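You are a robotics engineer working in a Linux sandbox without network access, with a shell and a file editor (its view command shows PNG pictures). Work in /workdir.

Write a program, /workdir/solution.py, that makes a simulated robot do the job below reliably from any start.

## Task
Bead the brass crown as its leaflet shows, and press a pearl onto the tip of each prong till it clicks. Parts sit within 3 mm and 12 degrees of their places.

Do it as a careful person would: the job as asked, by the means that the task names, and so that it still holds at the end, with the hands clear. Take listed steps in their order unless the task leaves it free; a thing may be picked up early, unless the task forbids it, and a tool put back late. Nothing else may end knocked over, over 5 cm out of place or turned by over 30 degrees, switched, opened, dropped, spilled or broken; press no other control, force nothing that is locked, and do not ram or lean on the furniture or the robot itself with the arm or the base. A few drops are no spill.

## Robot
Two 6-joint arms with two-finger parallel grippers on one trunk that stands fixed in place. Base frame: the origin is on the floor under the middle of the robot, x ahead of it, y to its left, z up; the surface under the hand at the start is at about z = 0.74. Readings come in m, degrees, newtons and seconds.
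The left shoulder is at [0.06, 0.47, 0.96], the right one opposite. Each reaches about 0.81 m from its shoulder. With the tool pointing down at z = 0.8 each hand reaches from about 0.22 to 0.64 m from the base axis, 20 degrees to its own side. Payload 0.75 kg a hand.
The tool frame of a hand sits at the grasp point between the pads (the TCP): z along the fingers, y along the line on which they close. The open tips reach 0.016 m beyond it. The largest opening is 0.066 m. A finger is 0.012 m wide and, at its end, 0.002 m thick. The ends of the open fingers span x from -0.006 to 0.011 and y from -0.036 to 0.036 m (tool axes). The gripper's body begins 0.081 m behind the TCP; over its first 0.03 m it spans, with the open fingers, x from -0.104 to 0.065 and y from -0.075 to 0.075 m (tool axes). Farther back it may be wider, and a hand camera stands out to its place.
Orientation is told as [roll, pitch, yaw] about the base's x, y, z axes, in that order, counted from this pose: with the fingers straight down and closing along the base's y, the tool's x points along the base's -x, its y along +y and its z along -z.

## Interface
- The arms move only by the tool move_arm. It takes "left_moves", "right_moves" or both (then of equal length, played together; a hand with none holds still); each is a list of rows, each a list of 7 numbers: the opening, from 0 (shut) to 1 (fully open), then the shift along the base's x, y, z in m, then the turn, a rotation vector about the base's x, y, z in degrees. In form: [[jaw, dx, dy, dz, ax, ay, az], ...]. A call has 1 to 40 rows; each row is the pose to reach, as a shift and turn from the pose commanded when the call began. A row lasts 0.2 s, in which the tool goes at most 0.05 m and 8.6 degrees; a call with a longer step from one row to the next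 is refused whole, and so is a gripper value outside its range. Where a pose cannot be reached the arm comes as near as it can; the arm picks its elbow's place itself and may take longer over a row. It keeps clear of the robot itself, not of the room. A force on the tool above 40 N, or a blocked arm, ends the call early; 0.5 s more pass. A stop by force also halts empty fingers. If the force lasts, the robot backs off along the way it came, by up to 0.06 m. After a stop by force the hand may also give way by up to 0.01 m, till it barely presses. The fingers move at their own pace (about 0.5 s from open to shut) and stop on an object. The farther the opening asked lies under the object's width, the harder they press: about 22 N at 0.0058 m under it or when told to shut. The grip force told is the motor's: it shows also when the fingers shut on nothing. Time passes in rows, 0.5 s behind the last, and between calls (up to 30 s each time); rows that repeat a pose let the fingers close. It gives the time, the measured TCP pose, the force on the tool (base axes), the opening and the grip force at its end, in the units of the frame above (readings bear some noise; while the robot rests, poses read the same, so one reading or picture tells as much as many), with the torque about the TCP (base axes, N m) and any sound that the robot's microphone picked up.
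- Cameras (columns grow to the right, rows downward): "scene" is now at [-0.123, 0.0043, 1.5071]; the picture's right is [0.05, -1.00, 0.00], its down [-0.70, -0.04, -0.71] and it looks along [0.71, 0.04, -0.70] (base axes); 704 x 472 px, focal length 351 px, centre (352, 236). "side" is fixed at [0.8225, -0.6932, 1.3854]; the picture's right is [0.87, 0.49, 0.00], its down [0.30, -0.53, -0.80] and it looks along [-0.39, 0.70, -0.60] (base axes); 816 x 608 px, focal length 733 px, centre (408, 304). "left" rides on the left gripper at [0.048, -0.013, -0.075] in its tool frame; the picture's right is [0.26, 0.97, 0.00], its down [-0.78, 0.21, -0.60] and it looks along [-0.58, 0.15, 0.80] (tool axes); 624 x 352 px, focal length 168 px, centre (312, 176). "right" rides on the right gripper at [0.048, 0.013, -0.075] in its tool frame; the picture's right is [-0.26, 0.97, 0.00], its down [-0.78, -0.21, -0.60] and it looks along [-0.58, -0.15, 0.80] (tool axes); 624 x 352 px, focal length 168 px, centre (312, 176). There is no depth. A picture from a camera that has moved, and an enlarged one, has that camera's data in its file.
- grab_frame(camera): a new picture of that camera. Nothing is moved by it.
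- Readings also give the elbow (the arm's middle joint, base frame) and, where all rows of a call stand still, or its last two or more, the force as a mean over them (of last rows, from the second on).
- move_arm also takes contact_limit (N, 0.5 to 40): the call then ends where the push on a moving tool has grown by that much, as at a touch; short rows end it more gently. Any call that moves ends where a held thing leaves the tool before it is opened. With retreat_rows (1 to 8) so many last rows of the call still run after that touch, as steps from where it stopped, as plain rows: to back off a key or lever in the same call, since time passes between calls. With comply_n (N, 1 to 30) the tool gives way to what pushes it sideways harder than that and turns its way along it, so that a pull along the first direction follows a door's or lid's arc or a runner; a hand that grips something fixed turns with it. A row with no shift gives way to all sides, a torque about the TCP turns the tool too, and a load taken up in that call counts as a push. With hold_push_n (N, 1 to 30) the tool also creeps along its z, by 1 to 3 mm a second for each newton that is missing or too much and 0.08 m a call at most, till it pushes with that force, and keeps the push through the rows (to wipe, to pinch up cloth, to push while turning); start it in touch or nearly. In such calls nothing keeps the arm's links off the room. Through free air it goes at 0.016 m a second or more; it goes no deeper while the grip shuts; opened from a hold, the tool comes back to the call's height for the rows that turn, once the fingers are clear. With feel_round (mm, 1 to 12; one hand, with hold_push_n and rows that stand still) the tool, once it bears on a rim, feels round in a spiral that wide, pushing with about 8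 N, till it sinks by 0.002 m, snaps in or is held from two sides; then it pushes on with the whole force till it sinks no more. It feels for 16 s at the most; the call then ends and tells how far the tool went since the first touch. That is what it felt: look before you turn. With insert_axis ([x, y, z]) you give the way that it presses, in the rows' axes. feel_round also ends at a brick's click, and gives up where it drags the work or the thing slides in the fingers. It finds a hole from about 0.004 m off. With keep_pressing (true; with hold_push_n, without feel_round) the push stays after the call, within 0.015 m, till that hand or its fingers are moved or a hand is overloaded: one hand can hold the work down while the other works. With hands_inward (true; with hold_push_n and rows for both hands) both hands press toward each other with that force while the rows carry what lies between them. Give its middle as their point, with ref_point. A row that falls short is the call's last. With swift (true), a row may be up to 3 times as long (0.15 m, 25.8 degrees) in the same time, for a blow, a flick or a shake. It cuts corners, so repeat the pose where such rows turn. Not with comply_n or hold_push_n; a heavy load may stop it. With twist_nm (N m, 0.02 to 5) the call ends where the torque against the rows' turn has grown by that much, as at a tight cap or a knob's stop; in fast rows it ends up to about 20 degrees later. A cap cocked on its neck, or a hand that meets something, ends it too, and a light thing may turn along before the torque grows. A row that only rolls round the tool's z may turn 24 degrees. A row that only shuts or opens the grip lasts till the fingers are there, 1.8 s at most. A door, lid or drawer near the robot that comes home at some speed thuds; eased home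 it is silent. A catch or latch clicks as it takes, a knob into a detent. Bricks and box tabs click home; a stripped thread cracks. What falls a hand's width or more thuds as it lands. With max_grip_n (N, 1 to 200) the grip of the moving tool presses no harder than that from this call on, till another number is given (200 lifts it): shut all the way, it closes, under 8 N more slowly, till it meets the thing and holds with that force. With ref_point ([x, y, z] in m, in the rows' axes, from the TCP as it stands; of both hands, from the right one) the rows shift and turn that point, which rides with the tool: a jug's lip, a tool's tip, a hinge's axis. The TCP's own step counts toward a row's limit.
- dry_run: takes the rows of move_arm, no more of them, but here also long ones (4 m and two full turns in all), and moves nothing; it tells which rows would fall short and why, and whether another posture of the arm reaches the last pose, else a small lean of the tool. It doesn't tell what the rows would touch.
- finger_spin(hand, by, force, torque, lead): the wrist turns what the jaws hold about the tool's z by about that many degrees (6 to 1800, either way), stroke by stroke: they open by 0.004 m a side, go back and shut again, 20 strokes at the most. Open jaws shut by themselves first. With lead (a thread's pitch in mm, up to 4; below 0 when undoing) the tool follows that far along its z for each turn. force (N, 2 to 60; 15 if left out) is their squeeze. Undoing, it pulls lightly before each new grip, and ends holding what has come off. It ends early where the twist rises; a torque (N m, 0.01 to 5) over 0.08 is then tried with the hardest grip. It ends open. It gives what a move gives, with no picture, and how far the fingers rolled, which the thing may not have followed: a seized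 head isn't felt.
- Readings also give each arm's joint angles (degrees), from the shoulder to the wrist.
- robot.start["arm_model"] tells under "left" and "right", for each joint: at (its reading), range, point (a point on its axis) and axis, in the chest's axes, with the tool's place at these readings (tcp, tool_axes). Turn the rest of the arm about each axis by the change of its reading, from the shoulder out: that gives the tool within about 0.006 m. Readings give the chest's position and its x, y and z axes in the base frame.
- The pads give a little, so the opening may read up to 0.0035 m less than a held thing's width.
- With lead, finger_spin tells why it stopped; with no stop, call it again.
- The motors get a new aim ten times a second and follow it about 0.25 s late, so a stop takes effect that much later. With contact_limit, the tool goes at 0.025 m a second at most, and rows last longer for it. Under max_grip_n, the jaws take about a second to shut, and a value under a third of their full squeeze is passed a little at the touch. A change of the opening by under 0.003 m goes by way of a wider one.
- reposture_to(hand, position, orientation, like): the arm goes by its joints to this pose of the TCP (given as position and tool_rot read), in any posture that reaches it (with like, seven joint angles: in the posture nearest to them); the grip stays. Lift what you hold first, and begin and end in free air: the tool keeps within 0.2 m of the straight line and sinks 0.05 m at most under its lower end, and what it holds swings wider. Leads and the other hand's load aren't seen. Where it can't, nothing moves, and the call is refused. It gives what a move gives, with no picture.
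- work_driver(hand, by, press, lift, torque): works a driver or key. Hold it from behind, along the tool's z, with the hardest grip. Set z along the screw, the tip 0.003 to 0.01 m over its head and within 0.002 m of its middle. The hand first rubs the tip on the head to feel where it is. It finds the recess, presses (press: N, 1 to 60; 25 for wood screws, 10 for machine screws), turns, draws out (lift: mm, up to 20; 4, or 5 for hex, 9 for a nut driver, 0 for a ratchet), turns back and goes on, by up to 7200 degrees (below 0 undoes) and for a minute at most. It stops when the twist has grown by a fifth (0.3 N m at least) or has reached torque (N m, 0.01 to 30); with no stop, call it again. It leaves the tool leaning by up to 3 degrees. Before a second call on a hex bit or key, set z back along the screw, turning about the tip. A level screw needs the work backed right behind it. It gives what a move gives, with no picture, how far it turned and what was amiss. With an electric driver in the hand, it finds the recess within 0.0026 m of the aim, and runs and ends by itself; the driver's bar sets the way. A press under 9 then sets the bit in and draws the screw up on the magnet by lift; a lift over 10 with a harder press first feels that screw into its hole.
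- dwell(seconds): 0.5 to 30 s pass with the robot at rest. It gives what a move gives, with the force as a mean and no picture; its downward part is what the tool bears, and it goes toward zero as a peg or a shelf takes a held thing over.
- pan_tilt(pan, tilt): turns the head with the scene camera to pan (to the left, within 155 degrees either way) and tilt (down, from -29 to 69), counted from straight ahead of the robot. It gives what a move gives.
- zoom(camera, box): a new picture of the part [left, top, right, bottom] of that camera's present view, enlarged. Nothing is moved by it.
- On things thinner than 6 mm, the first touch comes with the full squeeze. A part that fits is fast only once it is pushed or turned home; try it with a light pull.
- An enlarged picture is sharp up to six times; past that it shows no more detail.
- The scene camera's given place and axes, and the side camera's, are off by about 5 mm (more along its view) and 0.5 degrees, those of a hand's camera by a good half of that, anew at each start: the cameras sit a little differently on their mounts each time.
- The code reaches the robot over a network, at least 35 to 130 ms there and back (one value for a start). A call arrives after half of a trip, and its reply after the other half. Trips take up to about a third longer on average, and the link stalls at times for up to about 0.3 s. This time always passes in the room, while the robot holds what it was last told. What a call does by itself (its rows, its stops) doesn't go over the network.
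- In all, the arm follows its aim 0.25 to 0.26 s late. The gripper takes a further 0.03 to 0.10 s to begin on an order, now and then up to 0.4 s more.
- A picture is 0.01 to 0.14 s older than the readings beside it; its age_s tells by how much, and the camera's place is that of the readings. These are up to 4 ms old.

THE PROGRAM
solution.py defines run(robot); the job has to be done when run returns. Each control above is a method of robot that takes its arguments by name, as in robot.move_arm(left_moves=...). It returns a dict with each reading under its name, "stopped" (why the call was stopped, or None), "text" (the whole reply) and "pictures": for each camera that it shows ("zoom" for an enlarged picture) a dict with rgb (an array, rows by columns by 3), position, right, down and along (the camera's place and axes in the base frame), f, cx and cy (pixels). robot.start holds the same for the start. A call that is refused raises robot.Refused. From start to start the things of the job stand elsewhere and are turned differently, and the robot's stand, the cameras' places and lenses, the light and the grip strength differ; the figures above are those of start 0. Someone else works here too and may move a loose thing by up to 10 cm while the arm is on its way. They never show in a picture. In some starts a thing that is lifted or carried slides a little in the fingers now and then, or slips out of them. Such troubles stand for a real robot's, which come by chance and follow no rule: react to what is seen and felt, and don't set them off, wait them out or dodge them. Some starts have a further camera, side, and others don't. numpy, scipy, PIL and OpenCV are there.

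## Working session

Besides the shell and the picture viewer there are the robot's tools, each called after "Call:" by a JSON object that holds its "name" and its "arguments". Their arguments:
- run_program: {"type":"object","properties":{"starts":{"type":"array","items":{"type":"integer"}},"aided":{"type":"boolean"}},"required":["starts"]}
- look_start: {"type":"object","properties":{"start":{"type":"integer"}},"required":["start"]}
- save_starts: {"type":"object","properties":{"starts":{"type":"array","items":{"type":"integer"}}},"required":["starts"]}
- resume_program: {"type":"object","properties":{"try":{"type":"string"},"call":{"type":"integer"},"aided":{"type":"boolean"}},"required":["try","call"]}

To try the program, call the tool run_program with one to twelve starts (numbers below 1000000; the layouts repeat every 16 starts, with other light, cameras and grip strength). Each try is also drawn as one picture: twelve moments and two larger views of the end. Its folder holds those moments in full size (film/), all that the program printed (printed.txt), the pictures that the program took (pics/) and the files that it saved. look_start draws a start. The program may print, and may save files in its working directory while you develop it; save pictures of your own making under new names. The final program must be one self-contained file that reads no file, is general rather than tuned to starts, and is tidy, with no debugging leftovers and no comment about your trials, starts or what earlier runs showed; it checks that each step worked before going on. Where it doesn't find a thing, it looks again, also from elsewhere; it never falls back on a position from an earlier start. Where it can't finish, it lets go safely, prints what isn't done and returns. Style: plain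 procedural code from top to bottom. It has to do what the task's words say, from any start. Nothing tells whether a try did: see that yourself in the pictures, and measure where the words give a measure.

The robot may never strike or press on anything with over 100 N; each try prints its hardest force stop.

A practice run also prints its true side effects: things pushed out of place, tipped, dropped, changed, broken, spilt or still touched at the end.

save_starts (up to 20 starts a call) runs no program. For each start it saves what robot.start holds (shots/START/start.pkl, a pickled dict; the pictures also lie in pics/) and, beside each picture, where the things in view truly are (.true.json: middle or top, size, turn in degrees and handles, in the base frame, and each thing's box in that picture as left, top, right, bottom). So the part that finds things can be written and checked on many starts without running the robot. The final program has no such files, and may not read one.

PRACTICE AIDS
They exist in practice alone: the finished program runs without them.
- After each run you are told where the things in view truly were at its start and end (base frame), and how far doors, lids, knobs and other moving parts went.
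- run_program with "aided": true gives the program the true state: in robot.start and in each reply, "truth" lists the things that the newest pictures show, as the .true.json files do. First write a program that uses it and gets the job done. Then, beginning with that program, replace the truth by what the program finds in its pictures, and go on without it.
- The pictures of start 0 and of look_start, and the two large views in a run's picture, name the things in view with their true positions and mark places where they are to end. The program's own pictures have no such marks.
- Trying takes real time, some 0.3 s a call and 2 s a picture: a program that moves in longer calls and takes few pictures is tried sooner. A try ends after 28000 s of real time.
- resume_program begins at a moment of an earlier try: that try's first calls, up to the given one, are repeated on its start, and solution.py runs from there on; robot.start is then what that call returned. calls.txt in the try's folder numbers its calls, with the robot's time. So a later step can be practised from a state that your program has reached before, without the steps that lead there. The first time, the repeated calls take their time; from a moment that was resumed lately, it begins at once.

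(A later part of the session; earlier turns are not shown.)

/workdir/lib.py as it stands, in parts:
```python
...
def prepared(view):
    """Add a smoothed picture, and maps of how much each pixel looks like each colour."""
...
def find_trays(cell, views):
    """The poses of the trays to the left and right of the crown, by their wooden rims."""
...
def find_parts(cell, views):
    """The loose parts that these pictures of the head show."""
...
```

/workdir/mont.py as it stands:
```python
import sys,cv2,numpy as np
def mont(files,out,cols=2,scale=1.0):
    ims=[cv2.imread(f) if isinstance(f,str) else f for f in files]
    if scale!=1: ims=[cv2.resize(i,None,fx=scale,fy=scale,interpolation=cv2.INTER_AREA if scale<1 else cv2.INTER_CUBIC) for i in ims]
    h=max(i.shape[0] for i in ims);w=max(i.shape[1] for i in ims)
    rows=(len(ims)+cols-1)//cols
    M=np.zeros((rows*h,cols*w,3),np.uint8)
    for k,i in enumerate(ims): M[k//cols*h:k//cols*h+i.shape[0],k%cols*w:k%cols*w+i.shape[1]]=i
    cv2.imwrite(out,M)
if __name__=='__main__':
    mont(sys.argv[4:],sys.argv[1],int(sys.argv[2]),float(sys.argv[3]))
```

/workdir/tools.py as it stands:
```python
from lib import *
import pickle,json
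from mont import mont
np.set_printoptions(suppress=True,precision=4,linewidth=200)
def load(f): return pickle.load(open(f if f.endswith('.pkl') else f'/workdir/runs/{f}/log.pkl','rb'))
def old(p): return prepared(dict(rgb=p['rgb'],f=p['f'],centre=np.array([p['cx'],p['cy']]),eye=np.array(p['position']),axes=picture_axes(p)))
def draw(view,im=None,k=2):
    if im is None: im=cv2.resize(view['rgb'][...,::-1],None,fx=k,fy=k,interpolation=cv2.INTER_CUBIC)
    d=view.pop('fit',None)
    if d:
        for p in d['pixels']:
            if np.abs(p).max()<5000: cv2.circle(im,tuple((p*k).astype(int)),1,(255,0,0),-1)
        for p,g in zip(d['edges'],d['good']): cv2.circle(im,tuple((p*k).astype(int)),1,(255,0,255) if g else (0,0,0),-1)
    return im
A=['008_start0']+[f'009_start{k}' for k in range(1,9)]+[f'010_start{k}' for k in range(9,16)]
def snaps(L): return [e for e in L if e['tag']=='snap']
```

View /workdir/runs/013_start0/film.png

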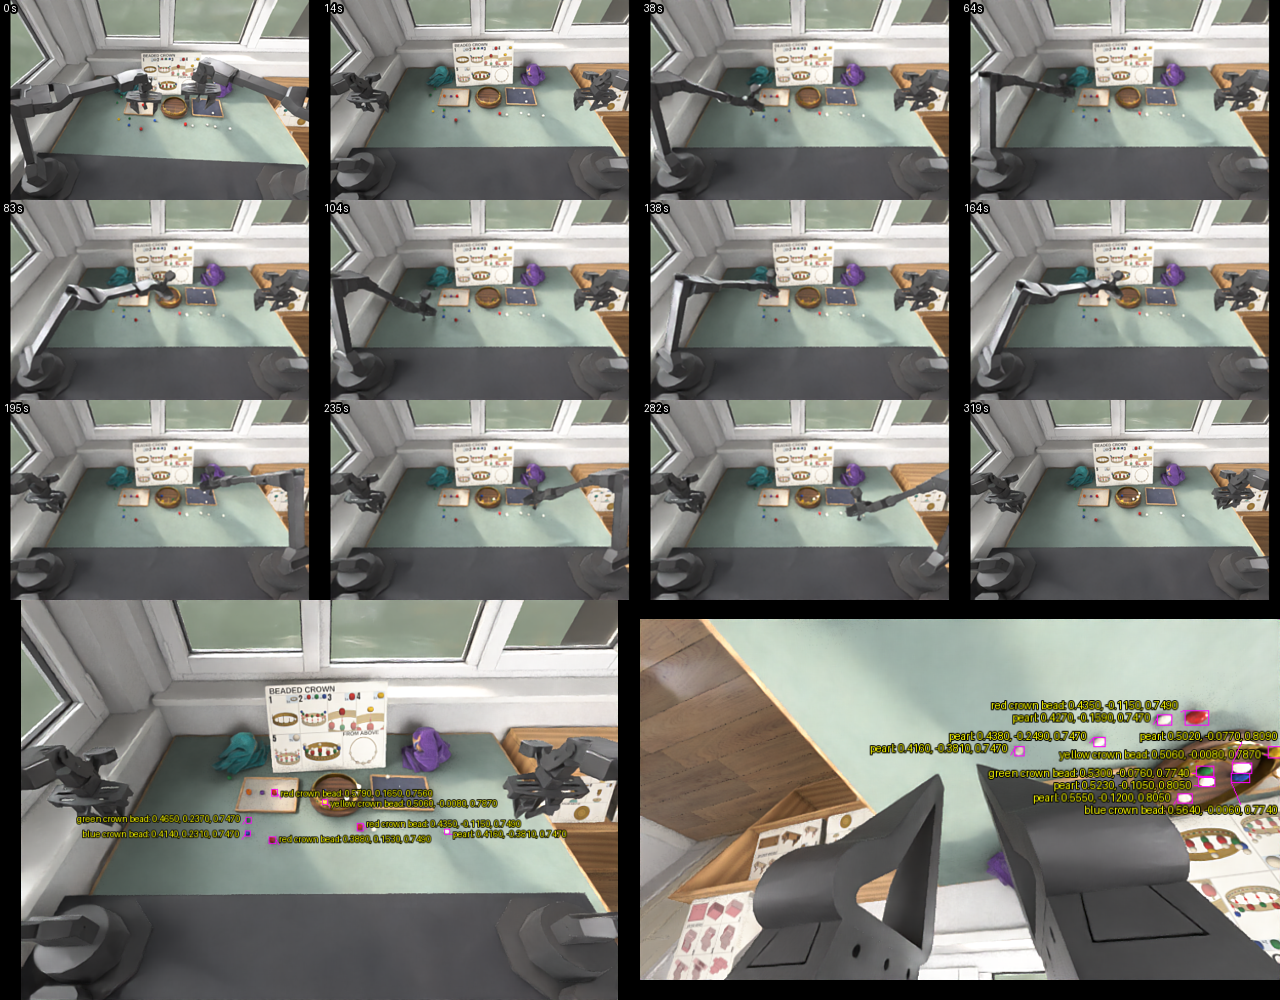

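```bash
cd /workdir && sleep 330; cut -c1-110 t14a.txt | head -130
```

```text
008_start0 {'pearl': 7, 'red': 3, 'purple': 1, 'blue': 2, 'orange': 1, 'green': 3, 'yellow': 1} 2 9.9
     l green [598. 346.] t38 h+0 gap8 room 27.5 -> 3 h+8 room 4.4
     l green [658. 330.] t38 h+0 gap8 room 20.0 -> 1 h+0 room 5.4
     l blue [413. 225.] t38 h+0 gap8 room 26.4 -> 0 h-8 room 5.2
     l red [387. 147.] t38 h+0 gap8 room 27.5 -> 2 h+0 room 5.4
     r red [ 435. -121.] t38 h+0 gap8 room 4.6 -> 4 h+0 room 5.3
     r blue [456.  70.] t38 h+0 gap8 room 14.5 -> 6 h+8 room 6.1
     l green [464. 231.] t28 h+0 gap8 room 18.9 -> [380. 140.] h+0 room 44.3
     r green [380. 140.] t38 h+0 gap8 room 27.5 -> 5 h+0 room 5.4
     l red [577. 159.] t38 h+16 gap8 room 4.2 -> 3 h+0 room 5.9
     l yellow [456. 300.] t38 h+0 gap8 room 27.5 -> 3 h+0 room 21.3
     r pearl [ 417. -387.] t38 h+0 gap8 room 27.5 -> 3 h+0 room 30.1
     r pearl [ 426. -300.] t38 h+0 gap8 room 21.0 -> 1 h+0 room 4.9
     r pearl [ 438. -254.] t38 h+0 gap8 room 27.5 -> 4 h+0 room 10.4
     r pearl [ 427. -164.] t38 h+0 gap8 room 27.5 -> 5 h+0 room 10.0
     r pearl [ 529. -305.] t34 h-16 gap8 room 4.3 -> 6 h+8 room 4.3
     r pearl [ 611. -308.] t42 h+32 gap8 room 3.8 -> 0 h-24 room 3.3
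     r pearl [ 654. -241.] t38 h-24 gap3 room -0.3 -> 2 h-40 room 4.3
   relays 1 time 24.3
009_start1 {'pearl': 7, 'green': 3, 'purple': 1, 'red': 3, 'orange': 1, 'blue': 2, 'yellow': 1} 2 7.7
     l green [490. 357.] t38 h+0 gap8 room 27.5 -> 3 h+8 room 4.8
     l blue [365. 286.] t38 h+0 gap8 room 27.5 -> 0 h+0 room 5.8
     l green [462. 238.] t38 h+0 gap8 room 12.1 -> 1 h+0 room 5.4
     l red [713. 223.] t42 h+0 gap8 room 4.2 -> 2 h+0 room 5.5
     l red [353.  96.] t42 h+0 gap8 room 20.5 -> 4 h-16 room 4.3
     r blue [445.   5.] t38 h+0 gap8 room 5.9 -> 6 h+8 room 6.0
     l green [626. 239.] t28 h+24 gap8 room 3.9 -> [450. 105.] h+0 room 24.7
     r green [450. 105.] t38 h+0 gap8 room 19.8 -> 5 h+0 room 5.4
     r red [351.  -9.] t38 h+0 gap8 room 27.5 -> 3 h+0 room 6.0
     r yellow [407. -38.] t38 h+0 gap8 room 13.6 -> 3 h+0 room 21.0
     r pearl [ 649. -404.] t38 h+0 gap8 room 5.9 -> 3 h+0 room 30.1
     r pearl [ 454. -337.] t38 h+0 gap8 room 27.5 -> 1 h+0 room 5.0
     r pearl [ 407. -254.] t38 h+0 gap8 room 20.6 -> 4 h+0 room 10.4
     r pearl [ 351. -220.] t38 h+0 gap8 room 27.5 -> 5 h+0 room 10.3
     r pearl [448. -40.] t38 h+0 gap8 room 9.3 -> 6 h+8 room 4.1
     r pearl [ 518. -223.] t22 h-24 gap8 room 2.8 -> [ 415. -105.] h+0 room 28.7
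     l pearl [ 415. -105.] t38 h+0 gap8 room 27.5 -> 2 h+0 room 10.1
     r pearl [ 551. -356.] t16 h+72 gap8 room 0.3 -> [ 380. -140.] h+0 room 56.8
     l pearl [ 380. -140.] t38 h+0 gap8 room 27.5 -> 0 h-8 room 6.0
   relays 3 time 31.7
009_start2 {'pearl': 8, 'purple': 1, 'blue': 2, 'red': 3, 'green': 3, 'orange': 1, 'yellow': 1} 2 7.5
     l red [608. 430.] t38 h+0 gap8 room 16.1 -> 2 h+0 room 5.3
     l red [659. 425.] t38 h+0 gap8 room 11.8 -> 4 h-24 room 5.9
     l blue [551. 261.] t38 h+0 gap8 room 5.2 -> 0 h-8 room 6.1
     l green [638. 218.] t38 h+8 gap8 room 4.1 -> 1 h+0 room 5.4
     l green [449. 112.] t38 h+0 gap8 room 27.5 -> 3 h+16 room 3.8
     l green [531. 158.] t34 h-39 gap8 room 3.3 -> 5 h+8 room 2.9
     l blue [396. 251.] t28 h+0 gap8 room 44.3 -> [380. 140.] h+0 room 44.3
     r blue [380. 140.] t38 h+0 gap8 room 27.5 -> 6 h+8 room 4.8
     l red [712. 365.] t38 h+0 gap8 room 11.2 -> 3 h+0 room 6.1
     l yellow [552. 323.] t38 h+16 gap8 room 3.9 -> 3 h+0 room 20.9
     l pearl [411.   5.] t38 h+0 gap8 room 27.5 -> 3 h+0 room 30.1
     l pearl [ 373. -111.] t38 h+0 gap8 room 27.5 -> 0 h+0 room 9.7
     r pearl [ 411. -284.] t38 h+0 gap8 room 27.5 -> 4 h+0 room 10.6
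     r pearl [ 432. -171.] t38 h+0 gap8 room 27.5 -> 5 h+0 room 12.1
     r pearl [ 553. -236.] t38 h+23 gap8 room 3.7 -> 6 h+8 room 5.9
     r pearl [524. -75.] t22 h+8 gap8 room 3.8 -> [450. -70.] h+0 room 43.8
     l pearl [450. -70.] t38 h+0 gap8 room 20.5 -> 1 h+0 room 12.2
     r pearl [ 555. -147.] t34 h+24 gap8 room 3.6 -> [ 450. -105.] h+0 room 34.4
     l pearl [ 450. -105.] t38 h+0 gap8 room 26.6 -> 2 h+0 room 10.4
   relays 3 time 31.5
009_start3 {'pearl': 7, 'purple': 1, 'green': 3, 'red': 3, 'blue': 2, 'yellow': 1, 'orange': 1} 2 7.7
     l green [453. 379.] t38 h+0 gap8 room 26.0 -> 3 h+8 room 6.0
     l red [463. 440.] t38 h+0 gap8 room 27.5 -> 2 h+0 room 5.3
     l green [424. 318.] t38 h+0 gap8 room 11.2 -> 1 h+0 room 5.4
     l red [559. 414.] t38 h+0 gap8 room 19.5 -> 4 h-24 room 5.1
     l blue [422. 202.] t38 h+0 gap8 room 27.5 -> 0 h-16 room 5.4
     l green [438. 148.] t34 h+0 gap8 room 34.4 -> 5 h+8 room 3.2
     l blue [638. 244.] t38 h+24 gap8 room 0.0 -> 6 h+24 room 2.8
     l red [337. 330.] t38 h+0 gap8 room 27.5 -> 3 h+0 room 6.0
     l yellow [638. 460.] t38 h+0 gap8 room 27.5 -> 3 h+0 room 21.0
     l pearl [386.  30.] t38 h+0 gap8 room 27.5 -> 3 h+0 room 30.1
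     r pearl [ 604. -350.] t38 h+0 gap8 room 27.5 -> 4 h+0 room 10.6
     r pearl [ 408. -313.] t38 h+0 gap8 room 27.5 -> 5 h+0 room 12.6
     r pearl [ 404. -226.] t38 h+0 gap8 room 27.5 -> 6 h+8 room 6.2
     r pearl [ 662. -224.] t28 h-8 gap8 room 5.8 -> [ 415. -105.] h+0 room 40.4
     l pearl [ 415. -105.] t38 h+0 gap8 room 27.5 -> 0 h+0 room 9.7
     r pearl [ 497. -108.] t28 h-32 gap8 room 5.0 -> [ 415. -105.] h+0 room 40.4
     l pearl [ 415. -105.] t38 h+0 gap8 room 27.5 -> 1 h+0 room 12.2
     r pearl [ 618. -143.] t40 h-24 gap5 room 0.4 -> [450. -35.] h+0 room 18.1
     l pearl [450. -35.] t38 h+0 gap8 room 8.2 -> 2 h+0 room 10.4
   relays 3 time 41.6
009_start4 {'pearl': 7, 'green': 3, 'red': 3, 'blue': 2, 'orange': 1, 'purple': 1, 'yellow': 1} 2 6.5
     l blue [615. 471.] t38 h+0 gap8 room 27.5 -> 0 h-8 room 6.0
     l green [424. 327.] t38 h+0 gap8 room 27.5 -> 3 h+8 room 6.0
     l red [691. 361.] t38 h+0 gap8 room 8.3 -> 2 h+0 room 5.3
     l green [395. 225.] t38 h+0 gap8 room 27.5 -> 1 h+0 room 5.4
     l red [622. 291.] t38 h+0 gap8 room 4.2 -> 4 h-24 room 5.1
     l green [611. 166.] t22 h-40 gap5 room 3.1 -> [415. 105.] h+0 room 32.6
     l green [415. 105.] t34 h+0 gap8 room 34.4 -> 5 h+8 room 3.1
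     l blue [497. 172.] t16 h-56 gap8 room 2.2 -> [415. 105.] h+0 room 19.2
     r blue [415. 105.] t38 h+0 gap8 room 13.9 -> 6 h+8 room 5.1
     l red [441. 267.] t38 h+0 gap8 room 27.5 -> 3 h+0 room 6.0
     l yellow [474. 485.] t38 h+0 gap8 room 27.5 -> 3 h+0 room 21.0
     l pearl [373.  23.] t38 h+0 gap8 room 27.5 -> 3 h+0 room 30.1
     l pearl [459. -85.] t38 h+0 gap8 room 7.4 -> 0 h+0 room 9.7
     r pearl [ 407. -340.] t38 h+0 gap8 room 27.5 -> 4 h+0 room 10.6
     r pearl [ 364. -268.] t38 h+0 gap8 room 27.5 -> 5 h+0 room 12.4
     r pearl [ 566. -251.] t38 h+0 gap8 room 6.2 -> 6 h+8 room 6.1
     r pearl [ 433. -235.] t28 h+0 gap8 room 36.9 -> [ 380. -140.] h+0 room 44.3
     l pearl [ 380. -140.] t38 h+0 gap8 room 27.5 -> 1 h+0 room 12.2
     r pearl [ 505. -148.] t22 h-32 gap3 room 0.6 -> [ 450. -105.] h+0 room 20.8
     l pearl [ 450. -105.] t38 h+0 gap8 room 18.0 -> 2 h+0 room 10.4
   relays 4 time 36.5
009_start5 {'pearl': 8, 'purple': 1, 'red': 3, 'green': 3, 'yellow': 1, 'orange': 1, 'blue': 2} 2 5.6
     l green [543. 400.] t38 h+0 gap8 room 23.6 -> 3 h+8 room 5.0
     l blue [475. 369.] t38 h+0 gap8 room 27.5 -> 0 h+0 room 5.5
     l red [597. 350.] t38 h+0 gap8 room 15.6 -> 2 h+0 room 5.4
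     l green [439. 157.] t38 h+0 gap8 room 20.0 -> 1 h+0 room 5.4
     l red [340. 146.] t38 h+0 gap8 room 27.5 -> 4 h-16 room 4.6
     r green [450.   3.] t38 h+0 gap8 room 10.6 -> 5 h+0 room 5.4
     r blue [434. 111.] t38 h+0 gap8 room 27.5 -> 6 h+16 room 5.6
     l red [526. 268.] t34 h-8 gap8 room 3.7 -> 3 h+0 room 6.5
     l yellow [448. -55.] t38 h+0 gap8 room 7.7 -> 3 h+0 room 21.2
     r pearl [ 531. -425.] t38 h+0 gap8 room 20.5 -> 3 h+0 room 30.1
     r pearl [ 571. -416.] t38 h+0 gap8 room 13.9 -> 1 h+0 room 5.1
     r pearl [ 457. -414.] t38 h+0 gap8 room 27.5 -> 4 h+0 room 10.5
     r pearl [ 353. -244.] t38 h+0 gap8 room 27.5 -> 5 h+0 room 10.5
     r pearl [ 443. -174.] t38 h+0 gap8 room 27.5 -> 6 h+8 room 4.3
     r pearl [ 412. -121.] t38 h+0 gap8 room 27.5 -> 2 h-48 room 5.7
     r pearl [ 662. -156.] t34 h+16 gap8 room 4.1 -> [ 415. -105.] h+0 room 34.4
     l pearl [ 415. -105.] t38 h+0 gap8 room 27.5 -> 0 h-8 room 5.9
   relays 1 time 20.6
009_start6 {'pearl': 9, 'purple': 1, 'red': 3, 'blue': 2, 'green': 3, 'yellow': 1, 'orange': 1} 2 7.9
     l blue [537. 377.] t38 h+0 gap8 room 27.5 -> 0 h+0 room 5.7
     l green [459. 133.] t38 h+0 gap8 room 21.4 -> 3 h+8 room 4.8
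     l red [531. 240.] t38 h-16 gap8 room 4.0 -> 2 h+0 room 5.4
     l green [386. 111.] t38 h+0 gap8 room 27.5 -> 1 h+0 room 5.4
     l red [530. 136.] t38 h+24 gap8 room 3.4 -> 4 h-16 room 4.8
     r green [399. -64.] t38 h+0 gap8 room 27.5 -> 5 h+0 room 5.4
```

```bash
cd /workdir && grep -v "^     " t14a.txt t14b.txt | cut -c1-140; echo; cat t14a.txt t14b.txt | grep "^     " | awk '{ if ($0 ~ /room (-|0\.|1\.|2\.[0-4])/) print }' | cut -c1-100; python3 - <<'E'
import pickle
D=pickle.load(open('/workdir/tiles.pkl','rb'));print(D[0].keys())
E
```

```text
t14a.txt:008_start0 {'pearl': 7, 'red': 3, 'purple': 1, 'blue': 2, 'orange': 1, 'green': 3, 'yellow': 1} 2 9.9
t14a.txt:   relays 1 time 24.3
t14a.txt:009_start1 {'pearl': 7, 'green': 3, 'purple': 1, 'red': 3, 'orange': 1, 'blue': 2, 'yellow': 1} 2 7.7
t14a.txt:   relays 3 time 31.7
t14a.txt:009_start2 {'pearl': 8, 'purple': 1, 'blue': 2, 'red': 3, 'green': 3, 'orange': 1, 'yellow': 1} 2 7.5
t14a.txt:   relays 3 time 31.5
t14a.txt:009_start3 {'pearl': 7, 'purple': 1, 'green': 3, 'red': 3, 'blue': 2, 'yellow': 1, 'orange': 1} 2 7.7
t14a.txt:   relays 3 time 41.6
t14a.txt:009_start4 {'pearl': 7, 'green': 3, 'red': 3, 'blue': 2, 'orange': 1, 'purple': 1, 'yellow': 1} 2 6.5
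t14a.txt:   relays 4 time 36.5
t14a.txt:009_start5 {'pearl': 8, 'purple': 1, 'red': 3, 'green': 3, 'yellow': 1, 'orange': 1, 'blue': 2} 2 5.6
t14a.txt:   relays 1 time 20.6
t14a.txt:009_start6 {'pearl': 9, 'purple': 1, 'red': 3, 'blue': 2, 'green': 3, 'yellow': 1, 'orange': 1} 2 7.9
t14a.txt:   relays 2 time 32.7
t14a.txt:009_start7 {'pearl': 7, 'purple': 1, 'red': 3, 'green': 3, 'blue': 2, 'orange': 1, 'yellow': 1} 2 8.5
t14a.txt:   relays 4 time 40.5
t14b.txt:009_start8 {'pearl': 7, 'purple': 1, 'red': 3, 'blue': 2, 'green': 3, 'orange': 1, 'yellow': 1} 2 9.1
t14b.txt:   relays 2 time 35.7
t14b.txt:010_start9 {'pearl': 7, 'red': 3, 'purple': 1, 'blue': 2, 'orange': 1, 'green': 3, 'yellow': 1} 2 7.6
t14b.txt:   relays 3 time 34.0
t14b.txt:010_start10 {'pearl': 7, 'green': 3, 'blue': 2, 'purple': 1, 'red': 3, 'orange': 1, 'yellow': 1} 2 7.6
t14b.txt:   relays 3 time 30.5
t14b.txt:010_start11 {'pearl': 7, 'green': 3, 'red': 3, 'purple': 1, 'blue': 2, 'yellow': 1, 'orange': 1} 2 8.5
t14b.txt:   relays 4 time 44.3
t14b.txt:010_start12 {'pearl': 7, 'red': 3, 'orange': 1, 'green': 3, 'purple': 1, 'yellow': 1, 'blue': 2} 2 7.1
t14b.txt:   relays 3 time 21.8
t14b.txt:010_start13 {'pearl': 8, 'purple': 1, 'red': 3, 'green': 3, 'orange': 1, 'blue': 2, 'yellow': 1} 2 6.5
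t14b.txt:   relays 2 time 40.5
t14b.txt:010_start14 {'pearl': 7, 'red': 3, 'purple': 1, 'green': 3, 'blue': 2, 'yellow': 1, 'orange': 1} 2 6.8
t14b.txt:   relays 2 time 21.2
t14b.txt:010_start15 {'pearl': 7, 'red': 3, 'blue': 2, 'green': 3, 'purple': 1, 'orange': 1, 'yellow': 1} 2 7.2
t14b.txt:   relays 2 time 49.4

     r pearl [ 654. -241.] t38 h-24 gap3 room -0.3 -> 2 h-40 room 4.3
     r pearl [ 551. -356.] t16 h+72 gap8 room 0.3 -> [ 380. -140.] h+0 room 56.8
     l blue [638. 244.] t38 h+24 gap8 room 0.0 -> 6 h+24 room 2.8
     r pearl [ 618. -143.] t40 h-24 gap5 room 0.4 -> [450. -35.] h+0 room 18.1
     l blue [497. 172.] t16 h-56 gap8 room 2.2 -> [415. 105.] h+0 room 19.2
     r pearl [ 505. -148.] t22 h-32 gap3 room 0.6 -> [ 450. -105.] h+0 room 20.8
     l red [647. 110.] t38 h+0 gap3 room -1.9 -> 3 h+0 room 5.8
     r pearl [ 506. -230.] t22 h-24 gap8 room 1.9 -> [ 415. -105.] h+0 room 30.7
     l red [635. 169.] t28 h+24 gap5 room 1.8 -> [450. 105.] h+0 room 26.0
     l green [634.  58.] t46 h-8 gap3 room -2.2 -> [450. 105.] h+0 room 13.4
     l red [535.  61.] t28 h-47 gap8 room 1.6 -> [450. 105.] h+0 room 26.0
     l blue [660. 264.] t22 h+16 gap5 room 1.0 -> [450. 105.] h+0 room 30.9
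     l red [630. 119.] t38 h-31 gap3 room -1.0 -> 3 h+0 room 5.8
     l green [390. 223.] t38 h+0 gap8 room 27.5 -> 5 h+8 room 2.1
     r pearl [ 641. -331.] t42 h-16 gap5 room 0.4 -> 2 h-40 room 3.0
     r pearl [ 665. -273.] t22 h-16 gap8 room -0.8 -> [ 415. -105.] h+0 room 53.2
     r pearl [576. -80.] t28 h+32 gap3 room -1.6 -> [450. -70.] h+0 room 32.6
     l blue [491. 252.] t16 h+24 gap3 room 0.5 -> [380. 140.] h+0 room 56.8
     l red [494. 179.] t34 h+32 gap8 room 0.5 -> 3 h+0 room 6.6
     l yellow [517.  82.] t10 h-48 gap8 room -0.3 -> [415.  35.] h+0 room 12.7
     r pearl [ 571. -205.] t42 h+64 gap8 room 2.2 -> 6 h+8 room 4.0
     r pearl [ 652. -266.] t16 h-16 gap8 room 1.3 -> [ 380. -140.] h+0 room 46.1
     l red [527. 276.] t34 h-80 gap3 room -1.3 -> 3 h+0 room 6.5
     l green [622. 110.] t40 h-32 gap3 room 1.3 -> [450. 105.] h+0 room 14.0
     l red [554.  68.] t34 h-47 gap8 room 1.4 -> 3 h+0 room 6.6
     r pearl [ 529. -247.] t34 h-24 gap8 room 2.2 -> 2 h-40 room 3.9
     l blue [642. 428.] t42 h+0 gap8 room 20.5 -> 6 h+24 room 2.0
     l blue [616. 198.] t42 h+0 gap8 room 8.0 -> 6 h+24 room 2.2
dict_keys(['r', 'truth', 'crown', 'views'])
```

```bash
cd /workdir && cat > t15.py <<'E'
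from tools import *
import sys
D=pickle.load(open('tiles.pkl','rb'))
for d in D:
    if d['r'].split('start')[1] not in sys.argv[1:]: continue
    V=[prepared(dict(v)) for v in d['views']];cell=dict(crown=(np.eye(3),d['crown']),stand=d['crown'],stacks=[[] for _ in range(7)],busy=None)
    cell['trays']=find_trays(cell,V);P=find_parts(cell,V)
    print(d['r'],d['crown'])
    for p in P:
        T=[t for t in d['truth'] if t['name'].split()[0]==p['kind']]
        e=min([np.linalg.norm((np.array(t['centre'])-p['foot'])[:2]) for t in T],default=-1)
        if p['kind']=='pearl': print('  ',p['kind'],p['foot'].round(3),round(p['score'],2),round(e*1000))
E
python3 t15.py 2 5 6 13
```

```text
009_start2 [0.5801 0.0439 0.782 ]
   pearl [ 0.555 -0.147  0.746] 0.81 12
   pearl [ 0.553 -0.236  0.746] 0.81 12
   pearl [ 0.524 -0.075  0.74 ] 0.76 12
   pearl [0.411 0.005 0.74 ] 0.76 11
   pearl [ 0.432 -0.171  0.74 ] 0.75 10
   pearl [ 0.411 -0.284  0.74 ] 0.75 9
   pearl [ 0.373 -0.111  0.74 ] 0.73 10
   pearl [ 0.581 -0.032  0.764] 0.43 76
009_start5 [ 0.572  -0.0367  0.782 ]
   pearl [ 0.443 -0.174  0.74 ] 0.8 13
   pearl [ 0.353 -0.244  0.74 ] 0.78 12
   pearl [ 0.412 -0.121  0.74 ] 0.78 12
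   pearl [ 0.457 -0.414  0.74 ] 0.76 15
   pearl [ 0.531 -0.425  0.74 ] 0.75 15
   pearl [ 0.662 -0.156  0.74 ] 0.75 16
   pearl [ 0.571 -0.416  0.74 ] 0.73 16
   pearl [ 0.572 -0.113  0.764] 0.42 105
009_start6 [ 0.5681 -0.0372  0.782 ]
   pearl [ 0.506 -0.23   0.746] 0.82 13
   pearl [ 0.626 -0.3    0.746] 0.81 14
   pearl [ 0.437 -0.353  0.74 ] 0.78 14
   pearl [ 0.679 -0.25   0.74 ] 0.78 15
   pearl [ 0.399 -0.323  0.74 ] 0.77 13
   pearl [0.405 0.007 0.74 ] 0.76 13
   pearl [ 0.429 -0.428  0.74 ] 0.75 14
   pearl [ 0.534 -0.101  0.764] 0.38 145
   pearl [ 0.566 -0.113  0.764] 0.37 142
010_start13 [ 0.5718 -0.0562  0.782 ]
   pearl [ 0.529 -0.247  0.746] 0.84 5
   pearl [ 0.526 -0.322  0.746] 0.83 5
   pearl [ 0.548 -0.188  0.746] 0.82 5
   pearl [ 0.412 -0.219  0.74 ] 0.78 3
   pearl [ 0.577 -0.467  0.74 ] 0.75 6
   pearl [ 0.384 -0.314  0.74 ] 0.74 4
   pearl [ 0.327 -0.229  0.74 ] 0.74 3
   pearl [ 0.539 -0.119  0.764] 0.46 65
```

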